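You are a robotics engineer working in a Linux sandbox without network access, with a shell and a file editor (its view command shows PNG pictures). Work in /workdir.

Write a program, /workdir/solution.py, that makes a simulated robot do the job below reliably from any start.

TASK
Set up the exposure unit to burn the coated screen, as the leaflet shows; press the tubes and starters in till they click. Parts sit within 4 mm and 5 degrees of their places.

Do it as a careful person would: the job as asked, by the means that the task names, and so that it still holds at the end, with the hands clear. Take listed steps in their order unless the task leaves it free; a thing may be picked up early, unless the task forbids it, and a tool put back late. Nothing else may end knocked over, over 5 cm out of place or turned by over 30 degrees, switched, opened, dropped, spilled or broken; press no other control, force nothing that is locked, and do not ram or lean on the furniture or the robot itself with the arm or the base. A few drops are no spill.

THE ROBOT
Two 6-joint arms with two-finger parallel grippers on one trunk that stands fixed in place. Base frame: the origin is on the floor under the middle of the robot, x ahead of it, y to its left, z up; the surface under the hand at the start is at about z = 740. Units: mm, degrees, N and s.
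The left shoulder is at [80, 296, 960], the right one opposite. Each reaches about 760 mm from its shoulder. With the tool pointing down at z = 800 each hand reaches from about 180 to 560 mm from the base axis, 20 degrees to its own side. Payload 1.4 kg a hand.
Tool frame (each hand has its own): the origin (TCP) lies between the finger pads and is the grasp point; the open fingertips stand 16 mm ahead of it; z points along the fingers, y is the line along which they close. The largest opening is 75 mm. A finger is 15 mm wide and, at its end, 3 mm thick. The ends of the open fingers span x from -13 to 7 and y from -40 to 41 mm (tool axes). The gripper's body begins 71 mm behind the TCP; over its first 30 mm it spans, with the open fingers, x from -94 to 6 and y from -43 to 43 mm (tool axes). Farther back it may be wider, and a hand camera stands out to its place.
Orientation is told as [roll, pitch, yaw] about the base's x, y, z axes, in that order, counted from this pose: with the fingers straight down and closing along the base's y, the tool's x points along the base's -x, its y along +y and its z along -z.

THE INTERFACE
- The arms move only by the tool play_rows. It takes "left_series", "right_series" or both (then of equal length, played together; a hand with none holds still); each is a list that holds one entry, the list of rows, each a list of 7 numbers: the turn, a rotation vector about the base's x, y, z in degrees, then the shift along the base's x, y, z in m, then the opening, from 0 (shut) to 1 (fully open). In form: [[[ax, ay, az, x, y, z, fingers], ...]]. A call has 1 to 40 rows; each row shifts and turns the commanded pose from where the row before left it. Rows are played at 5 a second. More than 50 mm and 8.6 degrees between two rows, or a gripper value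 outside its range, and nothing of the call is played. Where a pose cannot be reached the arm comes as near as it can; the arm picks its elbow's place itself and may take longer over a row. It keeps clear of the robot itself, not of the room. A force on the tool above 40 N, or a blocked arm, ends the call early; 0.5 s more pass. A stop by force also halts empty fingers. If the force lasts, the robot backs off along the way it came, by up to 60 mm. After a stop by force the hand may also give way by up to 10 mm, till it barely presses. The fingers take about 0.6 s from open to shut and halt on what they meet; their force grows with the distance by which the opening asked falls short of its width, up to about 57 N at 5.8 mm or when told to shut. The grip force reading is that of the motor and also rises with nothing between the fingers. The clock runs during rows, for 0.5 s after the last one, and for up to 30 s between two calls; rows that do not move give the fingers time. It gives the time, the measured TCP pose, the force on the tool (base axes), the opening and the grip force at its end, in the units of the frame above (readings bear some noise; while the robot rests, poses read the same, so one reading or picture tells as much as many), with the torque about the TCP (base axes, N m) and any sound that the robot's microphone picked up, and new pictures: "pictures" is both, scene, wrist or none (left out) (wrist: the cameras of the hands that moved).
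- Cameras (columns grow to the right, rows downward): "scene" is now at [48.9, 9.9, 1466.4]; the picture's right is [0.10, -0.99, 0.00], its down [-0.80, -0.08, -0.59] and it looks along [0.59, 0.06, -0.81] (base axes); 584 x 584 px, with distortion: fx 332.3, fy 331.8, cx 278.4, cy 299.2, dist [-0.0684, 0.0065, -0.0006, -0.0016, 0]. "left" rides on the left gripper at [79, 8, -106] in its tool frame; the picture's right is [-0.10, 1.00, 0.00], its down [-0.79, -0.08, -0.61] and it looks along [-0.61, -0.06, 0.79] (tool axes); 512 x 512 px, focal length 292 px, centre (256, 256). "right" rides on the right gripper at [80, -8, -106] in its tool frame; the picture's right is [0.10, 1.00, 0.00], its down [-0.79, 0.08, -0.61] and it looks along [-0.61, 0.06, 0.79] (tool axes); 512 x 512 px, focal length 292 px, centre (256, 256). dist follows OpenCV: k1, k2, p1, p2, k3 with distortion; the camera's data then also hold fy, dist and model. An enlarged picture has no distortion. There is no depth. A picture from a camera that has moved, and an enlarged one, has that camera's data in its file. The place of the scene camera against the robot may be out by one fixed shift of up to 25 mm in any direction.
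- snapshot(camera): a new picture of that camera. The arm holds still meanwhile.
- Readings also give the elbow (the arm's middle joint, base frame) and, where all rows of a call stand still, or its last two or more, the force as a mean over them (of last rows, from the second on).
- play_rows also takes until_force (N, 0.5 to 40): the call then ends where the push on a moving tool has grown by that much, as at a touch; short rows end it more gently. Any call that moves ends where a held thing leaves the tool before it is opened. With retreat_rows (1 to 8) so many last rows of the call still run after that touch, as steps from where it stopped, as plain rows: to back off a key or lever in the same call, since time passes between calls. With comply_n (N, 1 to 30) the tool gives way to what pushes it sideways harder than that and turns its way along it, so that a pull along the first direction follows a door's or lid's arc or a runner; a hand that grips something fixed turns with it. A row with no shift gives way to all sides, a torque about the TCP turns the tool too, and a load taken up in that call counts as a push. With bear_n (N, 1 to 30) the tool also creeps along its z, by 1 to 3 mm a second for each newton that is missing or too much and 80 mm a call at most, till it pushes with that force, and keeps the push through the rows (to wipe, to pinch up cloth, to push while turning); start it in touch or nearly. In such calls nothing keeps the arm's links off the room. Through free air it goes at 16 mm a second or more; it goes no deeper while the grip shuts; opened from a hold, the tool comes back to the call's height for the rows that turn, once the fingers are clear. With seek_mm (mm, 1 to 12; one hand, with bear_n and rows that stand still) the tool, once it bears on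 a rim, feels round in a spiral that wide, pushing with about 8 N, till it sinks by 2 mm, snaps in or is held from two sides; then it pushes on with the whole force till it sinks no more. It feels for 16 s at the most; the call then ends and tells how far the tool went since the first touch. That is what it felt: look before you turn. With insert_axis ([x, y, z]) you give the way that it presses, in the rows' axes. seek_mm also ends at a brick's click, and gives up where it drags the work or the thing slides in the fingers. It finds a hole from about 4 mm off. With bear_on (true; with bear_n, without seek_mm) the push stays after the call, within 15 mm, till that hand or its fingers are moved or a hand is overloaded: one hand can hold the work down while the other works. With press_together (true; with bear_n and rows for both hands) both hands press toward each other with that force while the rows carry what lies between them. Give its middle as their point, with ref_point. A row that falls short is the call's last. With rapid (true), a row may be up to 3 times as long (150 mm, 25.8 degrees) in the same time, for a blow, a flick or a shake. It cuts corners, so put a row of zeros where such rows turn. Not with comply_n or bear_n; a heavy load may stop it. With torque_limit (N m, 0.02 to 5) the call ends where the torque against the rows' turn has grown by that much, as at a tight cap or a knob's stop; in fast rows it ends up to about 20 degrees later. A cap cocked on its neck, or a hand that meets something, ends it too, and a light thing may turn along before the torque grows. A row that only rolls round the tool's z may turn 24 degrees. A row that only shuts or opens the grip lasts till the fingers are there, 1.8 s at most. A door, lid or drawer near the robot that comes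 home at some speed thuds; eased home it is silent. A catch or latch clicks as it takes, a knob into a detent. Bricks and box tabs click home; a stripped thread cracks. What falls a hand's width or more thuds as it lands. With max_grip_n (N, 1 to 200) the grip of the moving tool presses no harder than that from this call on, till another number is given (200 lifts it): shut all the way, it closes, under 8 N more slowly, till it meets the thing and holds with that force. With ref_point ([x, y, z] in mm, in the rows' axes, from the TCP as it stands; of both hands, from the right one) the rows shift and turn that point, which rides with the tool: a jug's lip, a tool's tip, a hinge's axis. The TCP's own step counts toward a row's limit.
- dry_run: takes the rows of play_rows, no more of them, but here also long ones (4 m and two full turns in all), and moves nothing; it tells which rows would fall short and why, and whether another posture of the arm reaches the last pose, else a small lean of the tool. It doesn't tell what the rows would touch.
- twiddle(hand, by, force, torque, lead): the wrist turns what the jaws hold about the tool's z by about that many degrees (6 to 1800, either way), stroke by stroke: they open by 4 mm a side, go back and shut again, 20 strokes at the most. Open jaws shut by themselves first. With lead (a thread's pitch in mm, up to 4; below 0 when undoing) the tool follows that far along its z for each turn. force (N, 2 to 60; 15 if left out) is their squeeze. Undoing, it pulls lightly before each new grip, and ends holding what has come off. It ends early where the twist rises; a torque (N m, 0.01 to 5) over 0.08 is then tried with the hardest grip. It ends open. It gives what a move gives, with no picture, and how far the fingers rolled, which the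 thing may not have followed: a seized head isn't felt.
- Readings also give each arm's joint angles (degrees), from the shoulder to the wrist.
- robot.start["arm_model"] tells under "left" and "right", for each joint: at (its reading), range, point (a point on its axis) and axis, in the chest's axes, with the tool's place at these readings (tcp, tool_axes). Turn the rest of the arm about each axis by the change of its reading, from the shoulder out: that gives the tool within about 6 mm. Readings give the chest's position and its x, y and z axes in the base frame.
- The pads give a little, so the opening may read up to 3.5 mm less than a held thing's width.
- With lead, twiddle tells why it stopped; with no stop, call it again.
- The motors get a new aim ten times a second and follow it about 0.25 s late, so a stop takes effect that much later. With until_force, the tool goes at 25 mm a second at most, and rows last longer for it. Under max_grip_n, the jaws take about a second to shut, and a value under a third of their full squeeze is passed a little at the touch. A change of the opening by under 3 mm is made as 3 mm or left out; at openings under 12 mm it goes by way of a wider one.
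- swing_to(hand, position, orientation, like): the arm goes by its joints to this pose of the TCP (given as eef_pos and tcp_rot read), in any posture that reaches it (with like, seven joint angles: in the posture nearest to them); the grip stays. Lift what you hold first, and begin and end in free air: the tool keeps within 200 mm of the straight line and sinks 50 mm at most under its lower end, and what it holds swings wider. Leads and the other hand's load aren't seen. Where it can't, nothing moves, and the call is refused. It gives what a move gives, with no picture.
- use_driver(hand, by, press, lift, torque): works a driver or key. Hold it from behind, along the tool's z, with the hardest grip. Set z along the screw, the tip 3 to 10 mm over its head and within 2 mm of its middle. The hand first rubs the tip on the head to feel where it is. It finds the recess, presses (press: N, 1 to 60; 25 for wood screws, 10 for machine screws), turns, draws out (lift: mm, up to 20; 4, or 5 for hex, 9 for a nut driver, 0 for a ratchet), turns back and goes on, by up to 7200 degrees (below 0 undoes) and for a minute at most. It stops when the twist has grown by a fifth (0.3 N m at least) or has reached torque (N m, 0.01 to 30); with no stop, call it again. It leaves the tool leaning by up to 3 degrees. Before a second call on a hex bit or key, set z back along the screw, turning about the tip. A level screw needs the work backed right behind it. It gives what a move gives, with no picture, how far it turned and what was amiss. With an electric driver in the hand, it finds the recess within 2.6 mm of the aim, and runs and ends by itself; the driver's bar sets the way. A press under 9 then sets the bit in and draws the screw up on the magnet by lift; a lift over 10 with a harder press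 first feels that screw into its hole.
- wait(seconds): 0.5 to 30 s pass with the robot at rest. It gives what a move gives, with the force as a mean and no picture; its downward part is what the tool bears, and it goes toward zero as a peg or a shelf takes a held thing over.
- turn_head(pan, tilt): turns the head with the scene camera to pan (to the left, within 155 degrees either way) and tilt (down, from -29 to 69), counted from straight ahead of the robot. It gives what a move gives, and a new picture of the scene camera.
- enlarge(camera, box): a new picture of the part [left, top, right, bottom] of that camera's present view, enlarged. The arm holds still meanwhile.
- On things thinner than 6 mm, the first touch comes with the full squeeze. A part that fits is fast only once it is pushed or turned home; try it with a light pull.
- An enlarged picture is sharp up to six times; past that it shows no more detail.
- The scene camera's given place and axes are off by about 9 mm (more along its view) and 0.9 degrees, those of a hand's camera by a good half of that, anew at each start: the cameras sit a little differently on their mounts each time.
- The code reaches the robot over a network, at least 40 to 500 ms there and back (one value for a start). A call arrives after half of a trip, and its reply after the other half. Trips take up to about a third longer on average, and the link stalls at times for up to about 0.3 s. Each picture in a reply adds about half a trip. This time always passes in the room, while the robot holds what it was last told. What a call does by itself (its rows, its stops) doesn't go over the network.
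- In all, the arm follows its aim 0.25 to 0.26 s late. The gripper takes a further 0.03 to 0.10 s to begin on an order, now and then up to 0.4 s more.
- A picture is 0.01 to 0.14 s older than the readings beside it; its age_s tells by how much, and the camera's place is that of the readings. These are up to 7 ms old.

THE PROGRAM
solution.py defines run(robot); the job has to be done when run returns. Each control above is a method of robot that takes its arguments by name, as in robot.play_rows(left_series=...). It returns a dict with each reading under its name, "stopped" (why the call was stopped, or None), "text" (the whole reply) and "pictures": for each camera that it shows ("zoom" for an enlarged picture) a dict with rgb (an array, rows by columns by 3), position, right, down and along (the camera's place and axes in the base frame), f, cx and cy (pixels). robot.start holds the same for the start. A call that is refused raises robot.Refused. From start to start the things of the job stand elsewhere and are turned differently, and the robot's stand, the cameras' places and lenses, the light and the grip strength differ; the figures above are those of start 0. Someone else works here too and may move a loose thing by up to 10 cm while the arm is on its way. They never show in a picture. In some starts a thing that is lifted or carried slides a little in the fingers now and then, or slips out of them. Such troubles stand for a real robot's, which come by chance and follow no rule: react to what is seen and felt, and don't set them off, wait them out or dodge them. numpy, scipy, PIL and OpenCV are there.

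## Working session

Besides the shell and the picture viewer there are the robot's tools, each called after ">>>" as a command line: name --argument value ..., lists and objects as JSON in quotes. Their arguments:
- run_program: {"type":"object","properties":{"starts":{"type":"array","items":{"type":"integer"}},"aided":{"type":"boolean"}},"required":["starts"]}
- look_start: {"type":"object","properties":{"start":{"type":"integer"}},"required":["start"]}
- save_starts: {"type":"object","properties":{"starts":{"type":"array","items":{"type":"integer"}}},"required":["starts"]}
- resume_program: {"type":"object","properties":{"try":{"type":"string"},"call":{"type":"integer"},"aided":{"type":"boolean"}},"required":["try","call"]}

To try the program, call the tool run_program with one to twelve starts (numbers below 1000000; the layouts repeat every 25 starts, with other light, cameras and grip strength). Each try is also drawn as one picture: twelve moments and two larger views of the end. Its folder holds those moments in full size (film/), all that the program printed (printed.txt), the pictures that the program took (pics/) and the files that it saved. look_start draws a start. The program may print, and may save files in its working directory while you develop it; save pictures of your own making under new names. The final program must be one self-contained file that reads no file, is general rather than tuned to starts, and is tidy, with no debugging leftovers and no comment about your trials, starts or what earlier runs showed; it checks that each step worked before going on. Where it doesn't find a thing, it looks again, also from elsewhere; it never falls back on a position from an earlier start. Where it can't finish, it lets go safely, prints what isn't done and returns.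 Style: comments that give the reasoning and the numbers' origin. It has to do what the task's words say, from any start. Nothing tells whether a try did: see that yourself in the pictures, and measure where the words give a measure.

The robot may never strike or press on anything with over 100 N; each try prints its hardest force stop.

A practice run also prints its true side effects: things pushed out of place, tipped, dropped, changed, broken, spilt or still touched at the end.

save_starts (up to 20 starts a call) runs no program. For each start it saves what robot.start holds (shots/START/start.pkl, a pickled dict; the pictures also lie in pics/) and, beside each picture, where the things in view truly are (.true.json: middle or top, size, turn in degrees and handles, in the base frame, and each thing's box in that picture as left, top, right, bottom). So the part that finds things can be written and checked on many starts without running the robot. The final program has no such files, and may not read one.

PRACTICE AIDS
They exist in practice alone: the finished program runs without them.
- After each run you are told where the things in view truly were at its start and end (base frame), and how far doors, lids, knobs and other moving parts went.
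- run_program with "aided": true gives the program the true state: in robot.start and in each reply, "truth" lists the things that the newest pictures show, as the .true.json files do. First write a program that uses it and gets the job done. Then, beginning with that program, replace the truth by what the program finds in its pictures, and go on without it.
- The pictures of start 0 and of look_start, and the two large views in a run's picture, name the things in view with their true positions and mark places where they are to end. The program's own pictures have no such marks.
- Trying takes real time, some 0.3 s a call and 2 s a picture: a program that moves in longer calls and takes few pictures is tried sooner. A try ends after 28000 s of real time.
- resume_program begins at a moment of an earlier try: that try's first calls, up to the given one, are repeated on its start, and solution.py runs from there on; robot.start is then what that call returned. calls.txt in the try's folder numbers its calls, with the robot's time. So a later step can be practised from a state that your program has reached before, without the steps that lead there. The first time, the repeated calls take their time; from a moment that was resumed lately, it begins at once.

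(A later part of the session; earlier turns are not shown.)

```bash
cd /workdir && cat src/80_planning.py
```

```text
# ------------------------------------------------------------------------------------------------
# Planning: which arm takes a thing by which grip, where it is put down on the way to be gripped
# anew, and how high the hand travels.
# ------------------------------------------------------------------------------------------------

HOVER = 50  # mm between a grip or a seat and the place from which the hand looks and closes in
LIFT = 22  # mm that a thing is lifted straight up before it is carried, and held over its guides
GAPE, CROOKED_GAPE = 10, 46  # how much wider than a thing the fingers open for it
REGRIP = 4  # the cost of putting a thing down on the way; a plain, easy move costs about 2
FAIR = 4  # a seat that costs more needs the arm at full stretch or the hand leaning by some 40 degrees


def backed(T, distance):
    """The tool drawn back between its own axis and the vertical, in the plane of its pads."""
    x, z = T[..., :3, 0], T[..., :3, 2]
    return pose(p=distance * unit(unit(x * x[..., 2:] + z * z[..., 2:]) - z)) @ T


def strain(arm, T):
    """The cost of poses near a joint's stop or the arm's full stretch; infinite beyond them."""
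    angles, spare = arm.angles_for(T)
    margin = np.minimum(angles - LOWEST, HIGHEST - angles).min(-1)
    margin = np.minimum(margin, 75 + arm.side * angles[..., 0])  # farther across it would meet the other arm
    rear = T[..., :3, :] @ (105, 0, -119, 1)  # the corner of the hand's camera, which must keep off the robot's stand
    free = (margin > 2) & (spare > 4) & ((rear[..., 0] > 178) | (rear[..., 2] > 908))
    return np.where(free, 2 * np.exp(-margin.clip(0) / 6) + 4 * np.exp(-spare.clip(0) / 12), np.inf)


def grip_costs(arms, kind, P, bodies, seat=False, crooked=None):
    """The cost [arm, grip] of holding a thing at P, and which of its like turns gives that cost.

    Without bodies only level ground is minded, which is much quicker. `crooked` turns the grips.
    At a seat, the hand's camera should look from above, for it cannot judge distance as finely.
    """
    tools = P @ kind.alike @ (kind.grips if crooked is None else crooked @ kind.grips)[:, None]
    openings = kind.widths + (GAPE if crooked is None else CROOKED_GAPE)
    lean = angle_between(tools[..., :3, 2], -Z)
    g, s = np.nonzero(lean < 66)
    T = tools[g, s]
    cost = np.array([strain(arm, T) for arm in arms]) + (lean[g, s] / 40) ** 2 + kind.costs[g] / 2
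    cost += seat * (angle_between(T[:, :3, :3] @ (-79, 0, 106), -Z) / 72) ** 12
    ground = apply(P, kind.model.corners)[:, 2].min()
    for opening in np.unique(openings):
        i = np.flatnonzero(np.isfinite(cost).any(0) & (openings[g] == opening))
        points, room = hand_points(opening)
        free = (T[i, 2, :3] @ points.T + T[i, 2, 3:] - room).min(1) - ground
        if bodies is not None:
            clear = free > -2
            free[clear] = clearance(apply(T[i[clear]], points), room, bodies + [(kind.model, P)], 4.5)
        # The soft arm can brush past something by 2 mm, but only if there is no other way.
        cost[:, i] += np.where(free > .5, 4 * np.exp(-free.clip(0, 4.5) / 2), np.where(free > -2, 20 - 2 * free, np.inf))
    for arm, row in zip(arms, cost):
        i = np.isfinite(row)
        row[i] += .3 * (strain(arm, backed(T[i], HOVER)) + strain(arm, shift(z=LIFT + seat * kind.entry) @ T[i]))
    table = np.full((len(arms), *lean.shape), np.inf, np.float32)
    table[:, g, s] = cost
    return table.min(2), table.argmin(2)


def swivel(grip, degrees):
    """A turn of a thing about the upright line through the fingertips of a grip."""
    tips = pose(p=grip[..., :3, 3] + TIP * grip[..., :3, 2])
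    return tips @ turn(Z, degrees) @ inv(tips)


def crooked_costs(arms, P, bodies, costs):
    """Better grips of the film at P, and their turns.

    Its bar often lies far off and across the arm, where the hand cannot lean along it to reach.
    But the film is so light that fingers which come down crooked swing it round as they close.
    """
    twists, sheet = np.zeros(costs.shape), FILM.filling[FILM.filling[:, 2] == 0] + 5 * Z
    for twist in (-50, -35, -20, 20, 35, 50):
        cost = grip_costs(arms, FILM, P, bodies, crooked=swivel(FILM.grips, twist))[0] + 1 + abs(twist) / 25
        for g in np.flatnonzero((cost < costs).any(0)):
            swept = apply(P @ swivel(FILM.grips[g], np.linspace(0, twist, 9)[1:]), sheet)
            cost[:, g] += 0 if clearance(swept, 0, bodies, 5).min() > 3 else np.inf
        twists[cost < costs] = twist
        costs = np.minimum(cost, costs)
    return costs, twists


class Ground:
    """A map, at 2 mm a cell, of how far each place on the table is from what lies there."""

    def __init__(self, world, thing):
        def distance(things):
            free = np.ones((500, 750), np.uint8)
            for corners in things:
                cv2.fillConvexPoly(free, cv2.convexHull(np.stack(self.cell(corners)[::-1], -1)), 0)
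            return 2 * (cv2.distanceTransform(free, cv2.DIST_L2, 5) - cv2.distanceTransform(1 - free, cv2.DIST_L2, 5))

        self.boards = distance(apply(board.pose(), board.model.corners) for board in world.boards)
        cradles = [apply(board.pose(), points) for board in world.boards for *_, points in board.model.solids[1:]]
        self.free = distance([apply(T, model.corners) for model, T in world.bodies(thing, *world.boards)]
                             + cradles + [block(0, world.edge + 5, -750, 750, 0, 0)])

    @staticmethod
    def cell(points):
        return np.int32(np.clip(points[..., 0] / 2, 0, 499)), np.int32(np.clip(points[..., 1] / 2 + 375, 0, 749))

    def spots(self, kind, rests):
        """Poses in which a thing would lie level and clear of others: well on a board, or off both."""
        grid = np.stack(np.meshgrid(np.arange(240, 701, 20), np.arange(-560, 561, 20), TABLE), -1).reshape(-1, 3)
        inside = -self.boards[self.cell(grid)]
        poses = pose(p=grid + np.outer(inside > 0, 9 * Z))[:, None] @ rests
        cells = self.cell(apply(poses, kind.filling))
        level = (inside[:, None] > 35) | (self.boards[cells].min(-1) > 18)
        return poses[level & (self.free[cells].min(-1) > 20)]


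class Leg:
    """One move of a thing. hold and approach are the tool's pose on it, after and before the fingers close."""

    def __init__(self, arm, thing, hold, twist, width, target, last, cost):
        self.arm, self.thing, self.hold, self.width = arm, thing, hold, width
        self.approach, self.opening = swivel(hold, twist) @ hold, width + (CROOKED_GAPE if twist else GAPE)
        self.target, self.last, self.cost = target, last, cost
        self.origin, self.returns = None, 0  # where the thing was taken from, and the tries to put it back there


def plan(world, thing, goal, whim=0.):
    """The first leg of the cheapest way to the goal, by way of up to two places on the table.

    whim scatters the costs of the grips, so that what has failed is not simply done again.
    """
    kind, bodies = thing.kind, world.bodies(thing)

    def weigh(P, bodies):
        return [table.ravel() for table in grip_costs(world.arms, kind, P, bodies, P is goal)]

    sunk = clearance(apply(thing.pose(), kind.model.corners), 0, [(board.model, board.pose()) for board in world.boards], 0)
    places = [shift(z=-sunk) @ thing.pose(), goal]  # as measured, it may seem to lie a little in the ground
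    costs, turns = (list(column) for column in zip(*(weigh(P, bodies) for P in places)))
    twists = np.zeros(len(costs[0]))
    if kind is FILM:
        costs[0], twists = (table.ravel() for table in crooked_costs(world.arms, places[0], bodies, costs[0].reshape(2, -1)))
    costs[0] = costs[0] + whim * world.random.random(len(twists))
    route, total = [], (costs[0] + costs[1]).min()
    if total > REGRIP + 3 and np.isfinite(costs[0]).any() and np.isfinite(costs[1]).any():
        ground = Ground(world, thing)
        for rest in kind.rests:
            for P in world.random.permutation(ground.spots(kind, yawed([rest], 30)))[:240 // len(kind.rests)]:
                for column, entry in zip((places, costs, turns), (P, *weigh(P, None))):
                    column.append(entry)
        costs, checked = np.array(costs, np.float32), {0, 1}
        legs = np.array([(costs + row).min(1) for row in costs]) + REGRIP * (1 - np.eye(len(costs)))
        while True:  # check the places on the best route against all bodies, until it has no unchecked ones
            totals = legs[0][:, None] + np.where(np.eye(len(legs)), 0, legs) + legs[1] - REGRIP
            totals[:2], totals[:, :2] = np.inf, np.inf
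            stops = np.unravel_index(totals.argmin(), totals.shape)
            if totals[stops] >= total:
                break
            if checked.issuperset(stops):
                route, total = stops, totals[stops]
                break
            for k in set(stops) - checked:
                checked.add(k)
                costs[k], turns[k] = weigh(places[k], bodies)
                legs[k] = legs[:, k] = (costs + costs[k]).min(1) + REGRIP
    if not np.isfinite(total):
        return None
    stop = route[0] if len(route) else 1
    best = (costs[0] + costs[stop]).argmin()
    arm, grip = divmod(best, len(kind.grips))
    before, after = (kind.alike[turns[k][best]] for k in (0, stop))
    return Leg(world.arms[arm], thing, before @ kind.grips[grip], twists[best], kind.widths[grip],
               places[stop] @ after @ inv(before), stop == 1, total)


def rehearse(world, C, limit):
    """What the hardest seat costs with the case at C, or a sixth of the dearest way of a large part.

    It gives up as soon as that is over the limit. Small parts always find room to be gripped anew.
    """
    poses, bodies, worst = {CASE: C}, world.bodies(world.case, *world.parts) + [(CASE.model, C)], 0
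    for kind, below, local in STEPS:
        poses[kind] = poses[below] @ local
        if worst < limit:
            worst = max(worst, grip_costs(world.arms, kind, poses[kind], bodies, True)[0].min())
        bodies = bodies + [(kind.model, poses[kind])]
    world = copy.copy(world)
    world.case, world.parts = world.case.imagined(C), [part for part in world.parts if not part.kind.clicks]
    for i, part in enumerate(world.parts):
        if worst < limit and not part.kind.round and not part.lost:
            leg = plan(world, part, poses[part.kind])
            worst = max(worst, min(leg.cost / 6, 20) if leg else 20)
            world.parts[i] = part.imagined(poses[part.kind])
    return worst


def plan_drag(world):
    """The least drag of the case that makes all steps fair; None if they are already."""
    C, ground, bodies = world.case.pose(), Ground(world, world.case), world.bodies(world.case)
    best, leg, first = rehearse(world, C, np.inf), None, grip_costs(world.arms, CASE, C, bodies)[0]
    steps = np.array([(-x, y, 0, 0, 0, yaw) for x in range(-20, 181, 20) for y in range(-40, 41, 20) for yaw in (0, -12, 12, -25, 25)])
    for step in steps[np.argsort(norm(steps * (1, 2, 1, 1, 1, 1.5), axis=1))][1:]:
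        if best < FAIR:
            break
        cells = ground.cell(apply(nudge(C, np.linspace(0, step, 8)), CASE.filling))
        room = np.minimum(ground.free[cells], ground.boards[cells]).min(1)
        if room[1:].min() > min(room[0] - 3, 12):
            target = nudge(C, step)
            cost = first + grip_costs(world.arms, CASE, target, bodies)[0]
            worst = rehearse(world, target, best - .5) if cost.min() < 20 else np.inf
            if worst < best - .5:
                arm, grip = np.unravel_index(cost.argmin(), cost.shape)
                best, leg = worst, Leg(world.arms[arm], world.case, CASE.grips[grip], 0, CASE.widths[grip], target, True, worst)
    return leg


def travel(world, arm, angles):
    """Move an arm by its joints, raised on the way as far as is needed to keep 20 mm off everything."""
    points, room = hand_points(round(arm.opening if arm.held is None else arm.width))
    if arm.held is not None:
        load = apply(inv(arm.pose()) @ arm.held.pose(), arm.held.kind.filling)
        points, room = np.r_[points, load], np.r_[room, .02 * norm(load, axis=1)]
    bodies, paths = world.bodies(arm.held), []
    for rise in (0, 4, 8, 13, 20, 30, 45):  # degrees of the upper arm, some 8 mm each; the wrist keeps the hand's pitch
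        lift = np.array([0, -rise, 0, rise, 0, 0])
        corners = np.array([arm.angles, *np.clip([arm.angles + lift, angles + lift], LOWEST + 2, HIGHEST - 2), angles])
        path = np.vstack([np.linspace(a, b, int((np.abs(b - a) / (3, 3, 3, 5, 5, 7)).max()) + 2)[1:]
                          for a, b in zip(corners, corners[1:]) if (a != b).any()] + [angles])
        free = clearance(apply(arm.pose(angles=np.r_[[arm.angles], path]), points), room, bodies)
        paths.append((min(free[1:].min() - min(free[0], free[-1]) + 1, 0), -rise, path))
        if paths[-1][0] == 0:
            break
    arm.follow(max(paths, key=lambda entry: entry[:2])[2])


def outlooks(world, arms, point, distance):
    """Arms and tool poses that have a point that far ahead: the easiest, and the easiest from another side."""
    T = (shift(*point) @ turn(Z, np.arange(0, 360, 20))[:, None] @ turn(Y, np.arange(-60, 61, 15)) @ DOWN
         @ shift(z=-distance)).reshape(-1, 4, 4)
    points, room = hand_points(75)
    cost = np.array([strain(arm, T) for arm in arms]) + (angle_between(T[:, :3, 2], -Z) / 40) ** 2
    cost[:, clearance(apply(T, points), room, world.bodies(), 40) < 30] = np.inf
    found = []
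    while len(found) < 2 and np.isfinite(cost).any():
        arm, k = np.unravel_index(cost.argmin(), cost.shape)
        found.append((arms[arm], T[k]))
        cost[:, angle_between(T[:, :3, 1], T[k, :3, 1]) < 70] += 5
    return found
```

```bash
cd /workdir && cat src/70_world.py src/35_kinds.py
```

```text
# ------------------------------------------------------------------------------------------------
# The world as the robot knows it, and the looks that keep it up to date.
# ------------------------------------------------------------------------------------------------

REGION = (200, 900, -720, 720)  # x and y of the table, as far as the arms reach and a little more
MAYBE, SURE = .4, .55  # true fits score 0.6 to 0.95 in a sharp picture, chance ones mostly under 0.45


def near_box(points, reach, low, high):
    """Which of the points (3, n) are within their reach of a box."""
    i = np.flatnonzero(points[2] - reach < high[2])
    for k in range(3):
        i = i[np.abs(points[k, i] - (low[k] + high[k]) / 2) < reach[i] + (high[k] - low[k]) / 2]
    return i


def clearance(points, room, bodies, limit=20):
    """The least distance, up to the limit, from each set of points (..., k, 3) to the table and the bodies."""
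    flat, room = np.ascontiguousarray(points.reshape(-1, 3).T), np.broadcast_to(room, points.shape[:-1]).ravel()
    free = np.minimum(flat[2] - TABLE, room + limit)
    low, high = flat.min(1, initial=1e4) - 70, flat.max(1, initial=-1e4) + 70
    for model, T in bodies:
        corners = apply(T, model.corners)
        if (corners.max(0) > low).all() and (corners.min(0) < high).all():
            near = near_box(flat, free.clip(0), corners.min(0), corners.max(0))
            local, nearest = T[:3, :3].T @ (flat[:, near] - T[:3, 3:]), free[near]
            for (planes, _, _), box in zip(model.solids if len(near) else (), model.boxes):
                i = near_box(local, nearest.clip(0), *box)
                nearest[i] = np.minimum(nearest[i], (planes[:, :3] @ local[:, i] + planes[:, 3:]).max(0))
            free[near] = nearest
    return (free - room).reshape(points.shape[:-1]).min(-1)


class World:
    def __init__(self, robot):
        self.belief = Belief()
        self.head = Head(robot, self.belief)
        self.arms = [Arm(robot, self.belief, name) for name in ('left', 'right')]
        self.case, self.leaflet = Thing(self.belief, CASE), Thing(self.belief, LEAFLET)
        self.boards = [Thing(self.belief, BOARD), Thing(self.belief, LAMP_BOARD)]
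        self.parts = [Thing(self.belief, kind) for kind, count in PARTS.items() for _ in range(count)]
        self.edge, self.random = REGION[0], np.random.default_rng(0)

    def things(self, *without):
        """All that has been found and not been lost since."""
        return [thing for thing in (self.case, self.leaflet, *self.boards, *self.parts) if thing.known() and thing not in without]

    def lost(self):
        return [thing for thing in (self.case, *self.parts) if thing.lost]

    def bodies(self, *without):
        """Models and poses of all that the hands must keep clear of.

        That includes what is too far out to be looked at: a wall may stand from 300 mm beyond the
        middle of the left board, and laundry lies beyond the right one and the parts around it.
        """
        bodies = [(thing.model, thing.pose()) for thing in self.things(*without)] + [(DECK, LEVEL)]
        if not self.boards[0].lost:
            left, right = (board.pose()[1, 3] for board in self.boards)
            right = min([right - 270] + [thing.pose()[1, 3] - 55 for thing in self.things() if not thing.carrier])
            bodies += [(WALL, shift(y=left + 300)), (LAUNDRY, shift(y=right))]
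        return bodies

    def around(self, eye, view, thing):
        """What may hide the thing or lie behind it, in the camera's frame. Boards are wood like the table."""
        to_camera = inv(eye.camera(view))
        bodies = [(other.model, other.pose()) for other in self.things(thing, *self.boards)]
        bodies += [(hand_model(round(arm.width)), arm.pose()) for arm in self.arms]
        return [(model, to_camera @ T) for model, T in bodies]

    def expect(self, eye, view, thing):
        return self.belief.expect(lambda x: inv(eye.correction(x) @ view.given) @ thing.pose(x))

    def learn(self, eye, view, thing, fit):
        """The filter trusts a fit only as far as the model is true (0.15 mm) and edges are sharp (half a pixel)."""
        M, slopes = self.expect(eye, view, thing)
        distance = norm(M[:3, 3])
        error = np.hypot(.15, .5 * distance / view.f)
        noise = spread([error] * 3, [np.degrees(1.5 * error / thing.model.radius)] * 3)
        noise[:3, :3] += np.outer(M[:3, 3], M[:3, 3]) * (error / thing.model.radius) ** 2
        measured = slopes, noise, fit.info, fit.pull + fit.info @ gap(fit.M, M)
        if self.belief.surprise(*measured) > 20:  # more than the robot's errors explain, so the thing has moved
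            if fit.score < SURE:
                return False
            thing.doubt(thing.freedom())
        self.belief.learn(*measured)
        return True

    def look(self, eye, *things):
        """Measure things in one picture, and tell for each whether it was seen."""
        view = eye.picture(np.vstack([apply(thing.pose(), thing.model.corners) for thing in things]), 15)
        return [self.measure(eye, view, thing) for thing in things]

    def measure(self, eye, view, thing):
        """Fit a thing where it should be and, unless that is plainly right, where it may have got to."""
        M, slopes = self.expect(eye, view, thing)
        cov = 2 * slopes @ self.belief.P @ slopes.T + spread([.7] * 6)
        others = self.around(eye, view, thing)
        fit = locate(view, thing.model, M, cov, others)
        if fit.score < .8:
            wider = locate(view, thing.model, M, cov + turned(thing.freedom(), eye.camera()[:3, :3].T), others)
            if wider.score > max(fit.score + .03, SURE):
                fit = wider
        if fit.score < (SURE if np.trace(cov[:2, :2]) > 50 else MAYBE) or fit.count < 25:  # chance needs room
            return False
        return self.learn(eye, view, thing, fit)

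    def calibrate_camera(self, arm):
        """Find where the hand's camera sits on the tool, from the fingertips in its picture."""
        view = arm.picture(apply(arm.pose(), block(-25, 7, -45, 45, -28, TIP)), 10)
        M, slopes = self.belief.expect(lambda x: inv(arm.correction(x) @ view.given) @ arm.pose(x))
        fit = locate(view, fingertips(round(arm.width, 1)), M, 2 * slopes @ self.belief.P @ slopes.T)
        if fit.score > SURE:
            self.belief.learn(slopes, spread(.3, .3, .5, .3, .3, .3), fit.info, fit.pull + fit.info @ gap(fit.M, M))
        return fit.score > SURE

    def overview(self, pan, tilt):
        """An overhead view of the table, from the scene camera's picture and eight enlargements."""
        views = [self.head.face(pan, tilt)]
        xs, ys = np.linspace(*REGION[:2], 3), np.linspace(*REGION[2:], 5)
        for x, y in itertools.product(range(2), range(4)):
            views.append(self.head.picture(block(*xs[x:x + 2], *ys[y:y + 2], TABLE, TABLE + 1), 15))
        return overhead(views, self.head.camera(), REGION)

    def survey(self, eye, top):
        """Search an overhead view for all that is not yet found or has been lost."""
        for kind in (CASE, LEAFLET, *PARTS):
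            if kind is TUBE and self.boards[0].lost:
                self.find_boards(eye, top)
            for effort in (1, 2):
                self.find(eye, top, kind, effort)
            if self.case.lost:
                return

    def find(self, eye, top, kind, effort):
        """Search for the lost things of one kind; those not found stay lost."""
        lost = [thing for thing in (self.case, self.leaflet, *self.parts) if thing.kind is kind and thing.lost]
        if not lost:
            return
        camera, fixed = eye.camera(top), kind in (CASE, LEAFLET)
        # Parts lie on the table or 9 mm higher on a board, or lean across its edge, small ones by 25 degrees.
        lean = .05 if fixed else 550 / kind.model.radius
        rests = yawed(kind.rests, np.clip(1100 / kind.model.radius, 4, 20), (0,) if effort == 1 else (-lean, 0, lean))
        candidates = [M for M in scan(top, kind.model, shift(z=TABLE + 7 * (not fixed)) @ rests)
                      if self.possible(kind, camera @ M)][:3 + 2 * len(lost)]
        if kind is GLASS:  # only its pins and the gaps between its guides tell its back from its front
            candidates += [M @ HALF_TURN[1] for M in candidates[:2]]
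        cov = effort * spread(5, 5, 10, lean / 3 + 1, lean / 3 + 1, 5)

        def fit_in(view, M):
            return locate(view, kind.model, inv(view.given) @ top.given @ M, turned(cov, eye.camera(view)[:3, :3].T),
                          self.around(eye, view, None), 2 * effort ** 2)

        for fit, rest in sorted(((fit_in(top, M), camera @ M) for M in candidates), key=lambda entry: -entry[0].score):
            T = eye.camera(top) @ fit.M
            if not lost or fit.score < MAYBE or not self.possible(kind, T):
                continue
            if kind is LEAFLET:
                return self.pin(eye, top, self.leaflet, fit.M)
            view = eye.picture(apply(T, kind.model.corners), 12)
            fit = fit_in(view, fit.M)
            if fit.score > SURE:
                thing = lost.pop()
                thing.put(nudge(rest, gap(eye.camera(view) @ fit.M, rest) * LEVEL_STEP),
                          spread(100, 100, .1 if fixed else 5, lean / 2, lean / 2, 20))
                self.learn(eye, view, thing, fit)
                if not fixed:  # from afar, a small flaw of the model looks like a large change of distance
                    thing.doubt(spread(3, 3, 5, 2, 2, 1))

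    def possible(self, kind, T):
        """Whether a thing at T would be on the table, before the leaflet and not in another's place."""
        points = apply(T, np.r_[[kind.model.centres.mean(0)], .6 * kind.model.corners + .4 * kind.model.centres.mean(0)])
        for other in self.things(*self.boards):
            low, high = other.model.corners.min(0), other.model.corners.max(0)
            if other is self.leaflet:
                low, high = low - (60, 0, 0), high + (60, 500, 0)
            local = apply(inv(other.pose()), points)
            if ((local > low - (0, 0, 10)) & (local < high)).all(1).any():
                return False
        return T[0, 3] > (self.case.pose()[0, 3] if kind is LEAFLET else self.edge - 10)

    def find_boards(self, eye, top):
        """Find the boards, and from them the table's edge, which is 215 mm before their middles."""
        camera, covered = eye.camera(top), np.zeros(top.rgb.shape[:2], np.uint8)
        for thing in self.things():
            pixels = top.pixel(apply(inv(camera) @ thing.pose(), thing.model.corners))
            cv2.fillConvexPoly(covered, cv2.convexHull(np.int32(pixels)), 1)
        for board, M in zip(self.boards, grained_boards(top, covered > 0)):
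            fit = locate(top, board.model, M, spread(6, 6, 3, .3, .3, 1.5), self.around(eye, top, board), 6)
            self.pin(eye, top, board, fit.M)
        self.edge = np.mean([board.pose()[0, 3] for board in self.boards]) - 215

    def pin(self, eye, top, thing, M):
        """Put a roughly modelled thing on the table by its direction and yaw alone.

        That tells nothing about the camera, but lets the thing move along when the camera is corrected.
        """
        T, ray = eye.camera(top) @ M, unit(M[:3, 3])
        thing.put(shift(*T[:2, 3], TABLE) @ turn(Z, heading(T[:3, 0])), spread(300, 300, .1, .05, .05, 30))
        info = block_diag(np.eye(3) - np.outer(ray, ray), spread(0, 0, 1))
        expected, slopes = self.expect(eye, top, thing)
        self.belief.learn(slopes, spread(3, 3, 3, 1, 1, 1), info, info @ gap(M, expected))
# ------------------------------------------------------------------------------------------------
# Kinds of things: how each may lie, which turns leave it as it was, and how it can be gripped.
# ------------------------------------------------------------------------------------------------

def grips(points, up, closing, width, depths, leans=range(-70, 71, 10), cost=0.):
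    """Grips as (pose of the tool on the thing, width, cost).

    The fingers close along `closing`, either way round, and may lean about that line, for there
    their pads stay flat on the thing. The tips pass a point by one of the depths; the first point
    and the first depth are the best.
    """
    found = []
    for (i, point), (j, depth), lean, y in itertools.product(enumerate(points), enumerate(depths), leans,
                                                             (closing, -closing)):
        z = rot(y * lean) @ -up
        found.append((pose(np.c_[np.cross(y, z), y, z], point + z * (depth - TIP)), width, cost + .5 * (i > 0) + .5 * j))
    return found


class Kind:
    """rests are (pose on level ground at the origin, the range of yaws that look different)."""

    def __init__(self, name, solids, rests, alike=(np.eye(4),), ways=(), entry=0., squeeze=57, clicks=False):
        self.name, self.model, self.rests, self.alike = name, Model(solids), rests, np.array(alike)
        self.entry = entry  # how far above its seat it first meets what guides it in
        self.squeeze, self.clicks, self.round = squeeze, clicks, len(alike) > 2
        self.grips, self.widths, self.costs = (np.array([way[k] for way in ways]) for k in range(3))
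        low, high = self.model.corners.min(0), self.model.corners.max(0)
        axes = [np.linspace(a, b, int((b - a) / 22) + 2) for a, b in zip(low, high)]
        self.filling = np.stack(np.meshgrid(*axes), -1).reshape(-1, 3)  # points all through its box


def yawed(rests, step, leans=(0,)):
    """The rests, leaning by these angles and turned in steps of about so many degrees."""
    return np.concatenate([turn(Z, np.linspace(0, span, int(np.ceil(span / step)) or 1, endpoint=False))
                           @ turn(Y, lean) @ rest for rest, span in rests for lean in leans])


LEVEL, LYING, FLIPPED = np.eye(4), turn(Y, 90), turn(Y, 180)
HALF_TURN, SPINS = turn(Z, [0, 180]), turn(Z, np.arange(0, 360, 15))
AROUND = range(-130, 131, 5)  # leans from the axis of a round thing, from over its top to beyond its side

CASE = Kind('case', case_solids(), [(LEVEL, 360)],
            ways=[way for wall, across in ((108, X), (-108, X), (84, Y), (-84, Y))
                  for way in grips([wall * across + 46 * Z], Z, across, 12, (10,))])
DECK = Model([(block(-200, 170, -470, 470, 600, 900), 'clear')]  # the robot's own stand, with the room that it keeps
             + mirrored([(lathe([(80, 900), (80, 1100)], 60, 300), 'clear')], Y))
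WALL, LAUNDRY = (Model([(block(0, 1000, 0, y, TABLE, TABLE + z), 'clear')]) for y, z in ((300, 800), (-300, 65)))
LEAFLET = Kind('leaflet', leaflet_solids(), [(turn(Z, -120), 60)])  # it faces the robot
BOARD, LAMP_BOARD = Kind('board', board_solids(), []), Kind('lamp board', lamp_board_solids(), [])
TUBE = Kind('tube', tube_solids(), [(shift(z=8) @ LYING, 180)], np.r_[SPINS, SPINS @ FLIPPED],
            grips([(0, 0, 0), (0, 0, -25), (0, 0, 25)], X, Y, 16, (5.5, 3.5))[::2], entry=17.3, squeeze=30, clicks=True)
STARTER = Kind('starter', starter_solids(), [(shift(z=18), 0), (shift(z=10.5) @ LYING, 360), (shift(z=18) @ FLIPPED, 0)],
               SPINS, grips([(0, 0, 8), (0, 0, 2)], Z, Y, 21, (8, 5), AROUND)[::2]
               + grips([(0, 0, 0)], X, Z, 36, (5,), (0,), cost=2), entry=9, squeeze=40, clicks=True)
GLASS = Kind('glass', glass_solids(), [(LEVEL, 360)], entry=9,
             ways=[way for x in (-93.7, 93.7) for way in grips([(x, 0, 19)], Z, X, 21.5, (12, 9))
                   + grips([(x, 0, 19)], Z, Y, 9.6, (12, 9), cost=1)])
FILM = Kind('film', film_solids(), [(LEVEL, 360)], entry=20.5, squeeze=25,
            ways=grips([(x, 56, 7) for x in (0, -20, 20, -40, 40)], Z, Y, 14, (4, 1, -2)))
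SCREEN = Kind('screen', screen_solids(), [(LEVEL, 180)], HALF_TURN, entry=10,
              ways=grips([(0, 47, 12), (-20, 47, 12), (20, 47, 12)], Z, Y, 16, (7, 4))
              + grips([(67, 0, 12), (67, -18, 12), (67, 18, 12)], Z, X, 16, (7, 4), cost=.5))
PAD = Kind('pad', pad_solids(), [(LEVEL, 180)], HALF_TURN, entry=18.4,
           ways=grips([(0, 0, 37)], Z, X, 12, (9, 6)) + grips([(0, 0, 37)], Z, Y, 50, (9, 6), cost=.5)
           + [way for closing in rot(np.outer(range(0, 180, 30), Z)) @ X
              for way in grips([(37, 0, 34)], Z, closing, 7.6, (6,), cost=4)])
WEIGHT = Kind('weight', weight_solids(), [(shift(z=18), 0), (shift(z=18) @ LYING, 180)], np.r_[SPINS, SPINS @ FLIPPED],
              grips([(0, 0, 3)], Z, Y, 36, (13, 9), range(-90, 91, 5))[::2], entry=16.3)
PARTS = {GLASS: 1, FILM: 1, SCREEN: 1, PAD: 1, TUBE: 3, STARTER: 3, WEIGHT: 2}  # large ones first

# The leaflet's steps: what goes in, on what, and where on that.
STEPS = ([(TUBE, CASE, shift(TUBE_X, y, 28) @ LYING) for y in ROWS]
         + [(STARTER, CASE, shift(SOCKET_X, y, 30)) for y in ROWS]
         + [(GLASS, CASE, shift(z=56)), (FILM, GLASS, shift(0, 12, 4)), (SCREEN, GLASS, shift(0, -2, 4.6)),
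            (PAD, SCREEN, shift(z=1.6))] + [(WEIGHT, PAD, shift(x, 0, 41.7)) for x in (-37, 37)])


def displacement(kind, A, B, axes=(1, 1, 1)):
    """How far, along these axes, the corners of a thing at A are from where they would be at B."""
    corners = kind.model.corners * (Z if kind.round else 1)  # of a round thing, only the axis
    return norm((apply(A @ kind.alike, corners) - apply(B, corners)) * axes, axis=-1).max(1).min()
```

```bash
cd /workdir; cat tools/brief.py; cat tools/show.sh; cat dev/full.py; cat dev/hooks.py
```

```text
import sys,re
for f in sys.argv[1:]:
    print('=====',f);o='';kind='';ctx=[];lastmiss=None;t=0
    for l in open(f+'/log.txt'):
        l=re.sub(' +',' ',l.strip());p=l.split()
        if not p: continue
        if p[0]=='>>':
            ctx.append(p[1])
            if p[1] in('carry','drag'):
                print(o);o='%s %s %s '%(p[-2],p[1][0],l[l.index('('):l.index(')')+1].replace('last=','').replace('lean ','').replace('True','T').replace('False','F'));kind=''
            if p[1] in('empty_hand','let_go','inspect'): o+={'empty_hand':' EMPTY','let_go':' |','inspect':' i'}[p[1]]
        elif p[0] in('<<','!!'):
            c=ctx.pop() if ctx else ''
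            if p[0]=='!!' and (not ctx or ctx[-1] not in 'lower carry advance press'.split() or 0) : o+=' !!'+' '.join(p[2:])[9:60]
        elif p[0].startswith('look'):
            if not kind and ctx and ctx[-1]=='grip': kind=p[2];o+=kind+' L'+p[0][4:]
            if p[3]=='False': o+=' ?%s%s'%(p[2][:3],p[0][4:])
        elif p[0]=='displacement' and ctx:
            if ctx[-1]=='lower': o+=' a'+p[1]
            elif ctx[-1]=='carry': o+=' D'+p[1]
            elif ctx[-1]=='grip' and float(p[1])>3: o+=' m'+p[1]
        elif p[0]=='push': o+=' p%s(%s)'%(p[1],re.findall(r'-?\d+\.\d*',l[l.index('['):])[2])
        elif p[0]=='find' : o+=' [%s%s]'%(p[2][:4],'?' if 'None' in l else '')
        elif p[0]=='survey': o+=' S'+p[2]
        elif p[0] in 'lr':
            if 'heard' in l: o+=' '+l[l.index('heard')+7:].split()[0].upper()
            if 'stopped' in l: o+=' STOP(%s %s)'%(p[1],l[l.index('stopped'):].partition('): ')[2][:30])
    print(o)
#!/bin/bash
# show.sh run c0 c1
awk -v a=$2 -v b=$3 '{if(match($0,/ c[0-9]+ /)) c=substr($0,RSTART+2,RLENGTH-3)+0} c>=a&&c<=b{print}' runs/$1/log.txt | sed 's/  */ /g; s/; the commanded pose is now.*//' | cut -c1-${4:-200}
import sys
sys.path.insert(0,'/workdir/dev')
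from hooks import *
def run(robot):
    core.run(Counted(robot))
"""debug hooks: logs to log.txt, overlays to ov/, checkpoints to ck_*.pkl"""
from dbg import *
import core,os,builtins,io,traceback
LOG=open('log.txt','w',buffering=1);os.makedirs('ov',exist_ok=True)
def log(*a): builtins.print(*a,file=LOG)
N=[0];last={};CALLS=[0];DATA=[]
class Counted:
    def __init__(s,r): s._r=r;s.start=r.start;s.Refused=r.Refused
    def __getattr__(s,n):
        f=getattr(s._r,n)
        def g(**k):
            CALLS[0]+=1;r=f(**k);last['r']=r
            if r.get('truth'): last['truth']=r['truth']
            return r
        return g
_loc=core.locate
def loc(view,model,M,cov,others=(),starts=3):
    f=_loc(view,model,M,cov,others,starts);last.setdefault('fits',[]).append((view,model,M,f,others));return f
core.locate=loc
def sd(th):
    _,S=th.belief.expect(th.pose);return np.sqrt(np.diag(S@th.belief.P@S.T))
_m=World.measure
def measure(w,eye,view,thing,*a,**k):
    last['fits']=[];before=thing.pose();r=_m(w,eye,view,thing,*a,**k)
    view,model,M,f,others=max(last['fits'],key=lambda e:e[3].score);last.setdefault('drawn',[]).append((model,f.M,others,thing.kind.name,f.score));last['view']=view
    log(f'  look{N[0]+1}',eye.name,thing.kind.name,r,'sc',[round(float(e[3].score),2) for e in last['fits']],'n',f.count,'innov',turn6(gap(f.M,M),eye.camera()),'moved',gap(thing.pose(),before).round(1))
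    return r
World.measure=measure
_look=World.look
def look(w,*a,**k):
    last['drawn']=[];r=_look(w,*a,**k);N[0]+=1;D=last['drawn']
    Image.fromarray(draw(last['view'],[d[:3] for d in D],text=f'{N[0]} '+' '.join('%s %.2f'%(d[3][:4],d[4]) for d in D))).save(f'ov/{N[0]:03d}.jpg',quality=88)
    return r
def turn6(g,T): return np.r_[T[:3,:3]@g[:3],T[:3,:3]@g[3:]].round(1)
World.look=look
_cal=World.calibrate_camera
def cal(w,arm):
    last['fits']=[];r=_cal(w,arm);log('  fingers',arm.name,round(last['fits'][0][3].score,2),w.belief.x[arm.mount]);return r
World.calibrate_camera=cal
_note=Arm.note
def note(arm,r):
    _note(arm,r)
    if 'r' not in last: return
    snd=[l for l in r['text'].splitlines() if not l.startswith(('t:','left_','right_','chest','head','left joints','right joints','stops so far'))]
    log('   ',arm.name[0],'c%d t%.0f'%(CALLS[0],r['t']),'at',arm.reading[:3,3].round(1),'lag',gap(arm.command,arm.reading).round(1),'F',arm.force.round(0),'w',arm.width,*snd)
Arm.note=note
_push=Arm.push
def push(arm,T,f):
    try: _push(arm,T,f)
    finally: log('       push',f,'miss',gap(T,arm.pose()).round(1))
Arm.push=push
_disp=core.displacement
def disp(*a):
    r=_disp(*a);log('       displacement %.1f'%r,*a[3:]);return r
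core.displacement=disp
_find=World.find
def find(w,eye,top,kind,effort):
    L=[t for t in (w.case,w.leaflet,*w.parts) if t.kind is kind and t.lost];last['fits']=[];_find(w,eye,top,kind,effort)
    if L: log('  find',eye.name,kind.name,effort,[None if t.lost else t.pose()[:3,3].round() for t in L],[round(float(e[3].score),2) for e in last['fits']])
World.find=find
_survey=World.survey
def survey(w,eye,top):
    _survey(w,eye,top);N[0]+=1;cam=inv(eye.camera(top));log('  survey picture',N[0])
    Image.fromarray(draw(top,[(t.model,cam@t.pose(),[]) for t in w.things()])).save(f'ov/{N[0]:03d}.jpg',quality=88)
World.survey=survey
_move=Arm.move
def move(arm,T,*a,**k):
    _move(arm,T,*a,**k);log('       miss',gap(T,arm.pose()).round(1))
Arm.move=move
def traced(cls,name):
    f=getattr(cls,name)
    def g(*a,**k):
        show=lambda v:v.kind.name if isinstance(v,Thing) else v.name if isinstance(v,(Eye,Kind)) else 'Leg(%s %.1f last=%s lean %.0f)'%(v.arm.name,v.cost,v.last,angle_between((v.target@v.hold)[:3,2],-Z)) if isinstance(v,Leg) else '%.1f'%v if isinstance(v,float) else str(v) if isinstance(v,(int,str,bool,np.bool_,type(None))) else '.'
        log('>>',name,*map(show,a[1:]),'c%d'%CALLS[0],time.strftime('%H:%M:%S'))
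        try: r=f(*a,**k)
        except Exception as e: log('!!',name,repr(e),'' if isinstance(e,Trouble) else traceback.format_exc());raise
        log('<<',name,show(r));return r
    setattr(cls,name,g)
for n,f in list(vars(Job).items()):
    if callable(f) and n not in('__init__','go','park','watch','attempt','work','search'): traced(Job,n)
_att=Job.attempt
def attempt(job,action,*a):
    if not job.leg: checkpoint(job)
    return _att(job,action,*a)
Job.attempt=attempt
NAMES=dict(glass='plate',film='positive')
def truth(robot,kind,near):
    r=robot.snapshot(camera='scene');C=[t for t in r.get('truth',[]) if t['name'].endswith(NAMES.get(kind.name,kind.name))]
    return min(C,key=lambda t:norm(np.array(t['centre'])-near)) if C else None
def snap(robot,cam,name,w=None,point=None,size=80):
    if point is None: im=robot.snapshot(camera=cam)['pictures'][cam]['rgb']
    else: im=w.head.picture(np.array([point]),size).rgb
    N[0]+=1;Image.fromarray((255*(im/255.)**.75).astype(np.uint8)).save(f'ov/{N[0]:03d}.jpg',quality=88);log('  pic',N[0],name)
SHARED={k:v for k,v in vars(core).items() if isinstance(v,Kind)};SHARED.update({k+'.model':v.model for k,v in list(SHARED.items())})
def checkpoint(job,base=0):
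    class P(pickle.Pickler):
        def persistent_id(s,o): return 'robot' if isinstance(o,Counted) else 'troubles' if o is job.troubles else next((k for k,v in SHARED.items() if v is o),None) if isinstance(o,(Kind,Model)) else None
    P(open(f'ck_{CALLS[0]}.pkl','wb')).dump(job);log('CHECKPOINT',CALLS[0])
def restore(robot,path):
    class U(pickle.Unpickler):
        def persistent_load(s,k): return robot if k=='robot' else (Trouble,robot.Refused,np.linalg.LinAlgError) if k=='troubles' else SHARED[k]
    CALLS[0]=int(path.split('_')[-1][:-4]);return U(open(path,'rb')).load()

def resume(robot,path):
    robot=Counted(robot);job=restore(robot,path)
    try:
        if not job.seated: job.attempt(job.prepare)
        while len(job.seated)<len(STEPS): job.attempt(job.advance)
    except Trouble as t: print('Giving up',t)
    job.attempt(job.rest);print('seated',len(job.seated))
```

```bash
cd /workdir && python tools/brief.py runs/025_start13 runs/025_start14 runs/025_start11 | sed 's/ p6([^|]*p\([0-9]*\)([-0-9.]*) |/ ..p\1 |/' | cut -c1-330; cat runs/025_start13/printed.txt; ls runs/025_start13
```

```text
===== runs/025_start13
 [case] [leaf] [glas] [film] [scre] [pad] [tube] [star] [weig] S1 i i i i i i i i i i i i [weig] S17 i
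c72 c (right 1.9 T 10) tube L19 a0.9 SNAP p6(3.) |
c100 c (right 2.0 T 18) tube L24 a0.4 ..p20 |
c131 c (right 2.3 T 18) tube L29 a1.1 ..p16 |
c160 c (right 12.9 F 45) starter L34 a2.1 a0.7 |
c184 c (right 2.6 T 30) starter L39 a1.4 a1.6 a1.1 ..p24 |
c218 c (right 12.3 F 55) starter L44 a1.4 a1.3 a0.8 |
c243 c (left 2.0 T 25) starter L49 a1.2 ..p16 |
c272 c (right 16.3 F 0) starter L54 a1.2 |
c295 c (right 10.8 F 55) starter L59 a0.8 |
c317 c (left 1.7 T 20) starter L64 a0.6 ..p16 |
c347 c (left 4.1 T 30) glass L69 a1.3 | D1.3
c371 c (right 7.6 T 30) film L75 STOP(c385 the held thing left the tool; ) !!something has slipped out of the right hand') EMPTY | i i [film?] [film?] S79 [film?] [film?] S80 [film?] [film?] S81 [film?] [film?] S82 [film?] [film?] S83 [film?] [film?] S84 [film?] [film?] S85 [film?] [film?] S86 [film?] [film?] S87 [film?] [film?]
===== runs/025_start14
 [case] [leaf] [glas] [film] [scre] [pad] [tube] [star] [weig] S1 i i i i i i i i i i i i
c62 c (right 4.0 T 30) tube L18 a2.2 a0.6 ..p9 |
c108 c (right 5.1 T 30) tube L25 a1.1 SNAP p6(1.) |
c134 c (right 8.9 F 0) tube L30 a3.4 a1.8 a0.9 |
c158 c (left 3.1 T 18) tube L35 a1.4 a1.8 a0.9 ..p12 |
c190 c (right 10.2 F 40) starter L40 ?sta42 a0.7 |
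c214 c (left 1.0 T 10) starter L45 a0.4 ..p16 |
c245 c (right 16.0 F 5) starter L50 a0.6 |
c268 c (right 11.4 F 55) starter L55 a1.7 a0.3 |
c291 c (right 1.3 T 15) starter L60 a1.5 a0.6 ..p16 |
c321 c (right 16.5 F 10) starter L65 a2.1 a1.6 a0.5 |
c345 c (right 10.3 F 45) starter L70 ?sta72 a0.5 |
c368 c (right 1.4 T 15) starter L75 a0.2 ..p24 |
c400 c (left 12.4 F 40) glass L80 a1.1 |
c423 c (left 4.3 T 10) glass L85 ?cas89 a1.8 a0.9 | D1.6
c450 c (right 8.0 T 30) film L91 !!the fingers missed the film') EMPTY | i i
c472 c (right 8.8 T 30) film L95 !!the fingers missed the film') EMPTY | i i
c492 c (right 10.0 T 30) film L99 a0.8 | D2.0
c525 c (left 2.3 T 10) screen L105 a1.5 a1.4 a1.7 | D1.6
c555 c (right 12.4 F 40) pad L111 a3.6 a1.9 a0.8 |
c581 c (right 4.7 T 30) pad L116 a2.3 a1.2 a2.4 a2.5 a0.9 | D2.6
c637 c (left 3.0 T 30) weight L124 a0.7 | D0.9
c666 c (left 2.2 T 20) weight L130 a0.7 | D1.2
===== runs/025_start11
 [case] [leaf] [glas] [film] [scre] [pad] [tube] [star] [weig] S1 i i i i i i i i i i i i
c63 d (left 3.5 T 40) case L18 !!the left arm is held up') !!the left arm is held up') EMPTY | i ?cas20 i
c90 d (left 3.4 T 30) case L23 !!the left arm is held up') !!the left arm is held up') EMPTY | i ?cas25 ?cas26 i [case] S27
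c134 c (right 6.8 T 40) tube L32 a1.2 ..p9 |
c162 c (right 5.0 T 30) tube L37 !!the fingers missed the tube') EMPTY | i i
c181 c (right 5.2 T 30) tube L41 !!the fingers missed the tube') EMPTY | i i
c201 c (right 5.8 T 30) tube L45 !!the fingers missed the tube') EMPTY | i i
c221 c (right 6.0 T 30) tube L49 !!the fingers missed the tube') EMPTY | i i
c241 c (right 6.5 T 30) tube L53 a1.2 SNAP p6(2.) |
c268 c (right 3.7 T 30) tube L58 !!the fingers missed the tube') EMPTY | i i
c287 c (right 4.6 T 30) tube L62 !!the fingers missed the tube') EMPTY | i i
c307 c (right 5.4 T 30) tube L66 !!the fingers missed the tube') EMPTY | i i
c327 c (right 4.8 T 30) tube L70 a0.6 ..p12 |
c356 c (right 16.0 F 0) starter L75 a0.8 |
c379 c (right 10.0 F 40) starter L80 a2.0 a0.5 |
c403 c (left 1.3 T 15) starter L85 a1.3 a1.0 ..p16 |
c434 c (right 16.2 F 0) starter L90 a1.3 |
c457 c (right 10.6 F 40) starter L95 a0.2 |
c480 c (right 1.6 T 20) starter L100 a1.6 a1.1 ..p28 |
c516 c (right 15.8 F 5) starter L105 a1.5 a0.5 |
c539 c (right 10.2 F 45) starter L110 ?sta112 a0.5 |
c561 c (right 1.3 T 15) starter L115 a0.5 ..p24 |
c590 c (left 4.8 T 30) glass L120 a2.9 a1.9 a1.1 | D1.5
c618 c (right 18.8 F 50) film L126 !!the fingers missed the film') EMPTY | i i ?fil129 ?fil130 [film] S131 i
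c655 c (right 19.4 F 50) film L133 a2.2 a0.1 |
c679 c (right 3.4 T 20) film L138 a1.1 | D1.2
c707 c (left 3.7 T 20) screen L144 a2.0 a0.9 | D1.4
c737 c (right 14.4 F 40) pad L150 a1.9 a3.6 a2.3 |
c762 c (right 6.6 T 40) pad L155 ?cas159 a1.3 a0.9 | D2.1
c804 c (left 5.3 T 40) weight L163 a1.1 | ?pad168 D0.7
c834 c (left 2.5 T 25) weight L169 a0.9 a1.9 a0.5 | D1.2
Trying again: something has slipped out of the right hand
Trying again: there is no film that can be brought to its place
Trying again: there is no film that can be brought to its place
Trying again: there is no film that can be brought to its place
Trying again: there is no film that can be brought to its place
Trying again: there is no film that can be brought to its place
Trying again: there is no film that can be brought to its place
Trying again: there is no film that can be brought to its place
Giving up: it went wrong too often
Not put in: film, screen, pad, weight, weight
calls.txt
ck_100.pkl
ck_131.pkl
ck_160.pkl
ck_2.pkl
ck_218.pkl
ck_272.pkl
ck_347.pkl
ck_371.pkl
ck_72.pkl
ck_785.pkl
film
film.png
log.txt
ov
pics
printed.txt
solution.py
```

```bash
cd /workdir && tools/show.sh 025_start11 162 181 | cut -c1-190; ls runs/025_start13/film
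```

```text
 r c162 t389 at [536.7 40. 812.2] lag [ 0. -0.6 2.7 0.3 -0.3 -0.2] F [ 7. 6. -1.] w 26.4
 miss [-1.7 1.6 4.8 -0. -0.2 -0.1]
<< let_go None
<< lower None
<< carry True
<< advance True
CHECKPOINT 162
>> advance 0 c162 02:34:28
>> carry Leg(right 5.0 last=True lean 30) case c162 02:34:28
>> grip Leg(right 5.0 last=True lean 30) c162 02:34:28
 r c163 t396 at [ 476.8 -170.5 821.7] lag [ 2.5 -0.7 -0.7 0.1 -0.5 -0.4] F [-2. -0. -0.] w 26.4
 look37 right tube True sc [0.89] n 256 innov [-0.2 -2.9 0.1 -0. 0.1 -0.3] moved [-0.1 -1.2 0.2 0. 0. -0.1]
 displacement 1.2
 r c165 t397 at [ 483.9 -176.2 792.7] lag [-0.8 -3.3 -2.7 -0.4 -0.1 -0.3] F [0. 0. 2.] w 26.4
 miss [-3.4 -2.4 -2.2 -0.5 0.5 0. ]
 look38 right tube True sc [0.88] n 266 innov [ 0.1 -1.3 -0.7 -0.2 0. -0. ] moved [ 0.1 -0.5 -0.3 -0.2 -0. -0. ]
 displacement 1.7
 r c167 t398 at [ 479.7 -181.4 779.8] lag [ 0.6 -3.6 -2.2 -0.4 -0.1 -0.3] F [-7. -3. 0.] w 26.4
 miss [ 1.4 -0.2 0.5 -0. -0. 0. ]
 r c168 t399 at [ 481. -184.5 772.9] lag [ 1. -2.2 -1.6 -0.4 -0.3 -0.1] F [-0. -1. 1.] w 26.4
 miss [ 0.4 1.5 0.7 -0. -0.2 0.2]
 r c169 t400 at [ 481.5 -184.1 768.5] lag [ 1.1 -2.3 -1.4 -0.4 -0.5 0.1] F [-2. 0. 0.] w 26.4
 miss [ 0.1 0. 0.3 -0. -0.2 0.2]
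 r c170 t407 at [ 480.2 -184.5 768.2] lag [ 2.4 -1.9 -1.1 -0.4 -0.6 -0. ] F [2. 2. 1.] w 18.6
!! grip Trouble('the fingers missed the tube') 
!! carry Trouble('the fingers missed the tube') 
!! advance Trouble('the fingers missed the tube') 
>> empty_hand c170 02:34:46
 r c171 t408 at [ 479.9 -184.5 768.2] lag [ 1.3 -2.2 -1.6 -0.3 -0.3 -0.1] F [-3. -1. 2.] w 18.6
>> let_go . c171 02:34:49
 r c172 t410 at [ 479.5 -184.5 767.7] lag [ 1.7 -2.2 -1.1 -0.3 -0.5 -0.1] F [-1. -1. 1.] w 25.5
 r c173 t410 at [ 476.4 -182.9 780.3] lag [ 3.8 0.6 5.8 -0.1 -1.1 -0.1] F [-5. -3. -1.] w 25.5
 miss [ 2.9 3. 7.6 0.3 -0.9 0.1]
 r c174 t412 at [ 477.1 -176. 810. ] lag [ 2. 0.5 5.3 -0.1 -0.9 -0.2] F [ 1. -0. -0.] w 25.5
 miss [ 1.1 3. 7. 0.4 -0.7 -0. ]
<< let_go None
<< empty_hand None
>> inspect case c174 02:34:52
 r c175 t417 at [ 305.4 -387.4 1209.3] lag [-2.1 0.1 -0.4 0.2 -0.3 0.3] F [-0. 0. -1.] w 25.5
 l c176 t422 at [503.4 48.8 885.6] lag [ 1.7 0.5 -1.9 0.2 0.5 -0.3] F [0. 0. 0.] w 75.1
 look39 left case True sc [0.69, 0.69] n 1580 innov [ 0.7 0.5 -0.6 -0.1 -0.1 0.1] moved [ 0.1 0. -0. -0. -0. 0. ]
<< inspect None
>> inspect tube c177 02:34:58
 r c178 t424 at [ 304.2 -386.8 1209.1] lag [-0.9 -0.5 -0.2 0.2 -0.2 0. ] F [1. 1. 2.] w 75.1
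 l c179 t429 at [ 303.4 389. 1199.6] lag [-0.4 -0.7 2.2 -0.1 0.1 0.1] F [ 2. -0. 5.] w 75.1
 r c180 t434 at [ 482.8 -209. 854.5] lag [-0.1 0.2 -2.3 -0.1 0.1 -0.3] F [-2. -1. -0.] w 75.1
 look40 right tube True sc [0.86] n 242 innov [ 0.3 1.4 -0.3 0.4 -0. -0.4] moved [ 0. 0.4 -0.1 0.1 0. -0.1]
<< inspect None
>> advance 1 c181 02:35:06
>> carry Leg(right 5.2 last=True lean 30) case c181 02:35:06
>> grip Leg(right 5.2 last=True lean 30) c181 02:35:06
00_0s.png
01_86s.png
02_137s.png
03_289s.png
04_554s.png
05_688s.png
06_825s.png
07_941s.png
08_1068s.png
09_1261s.png
10_1301s.png
11_1403s.png
```

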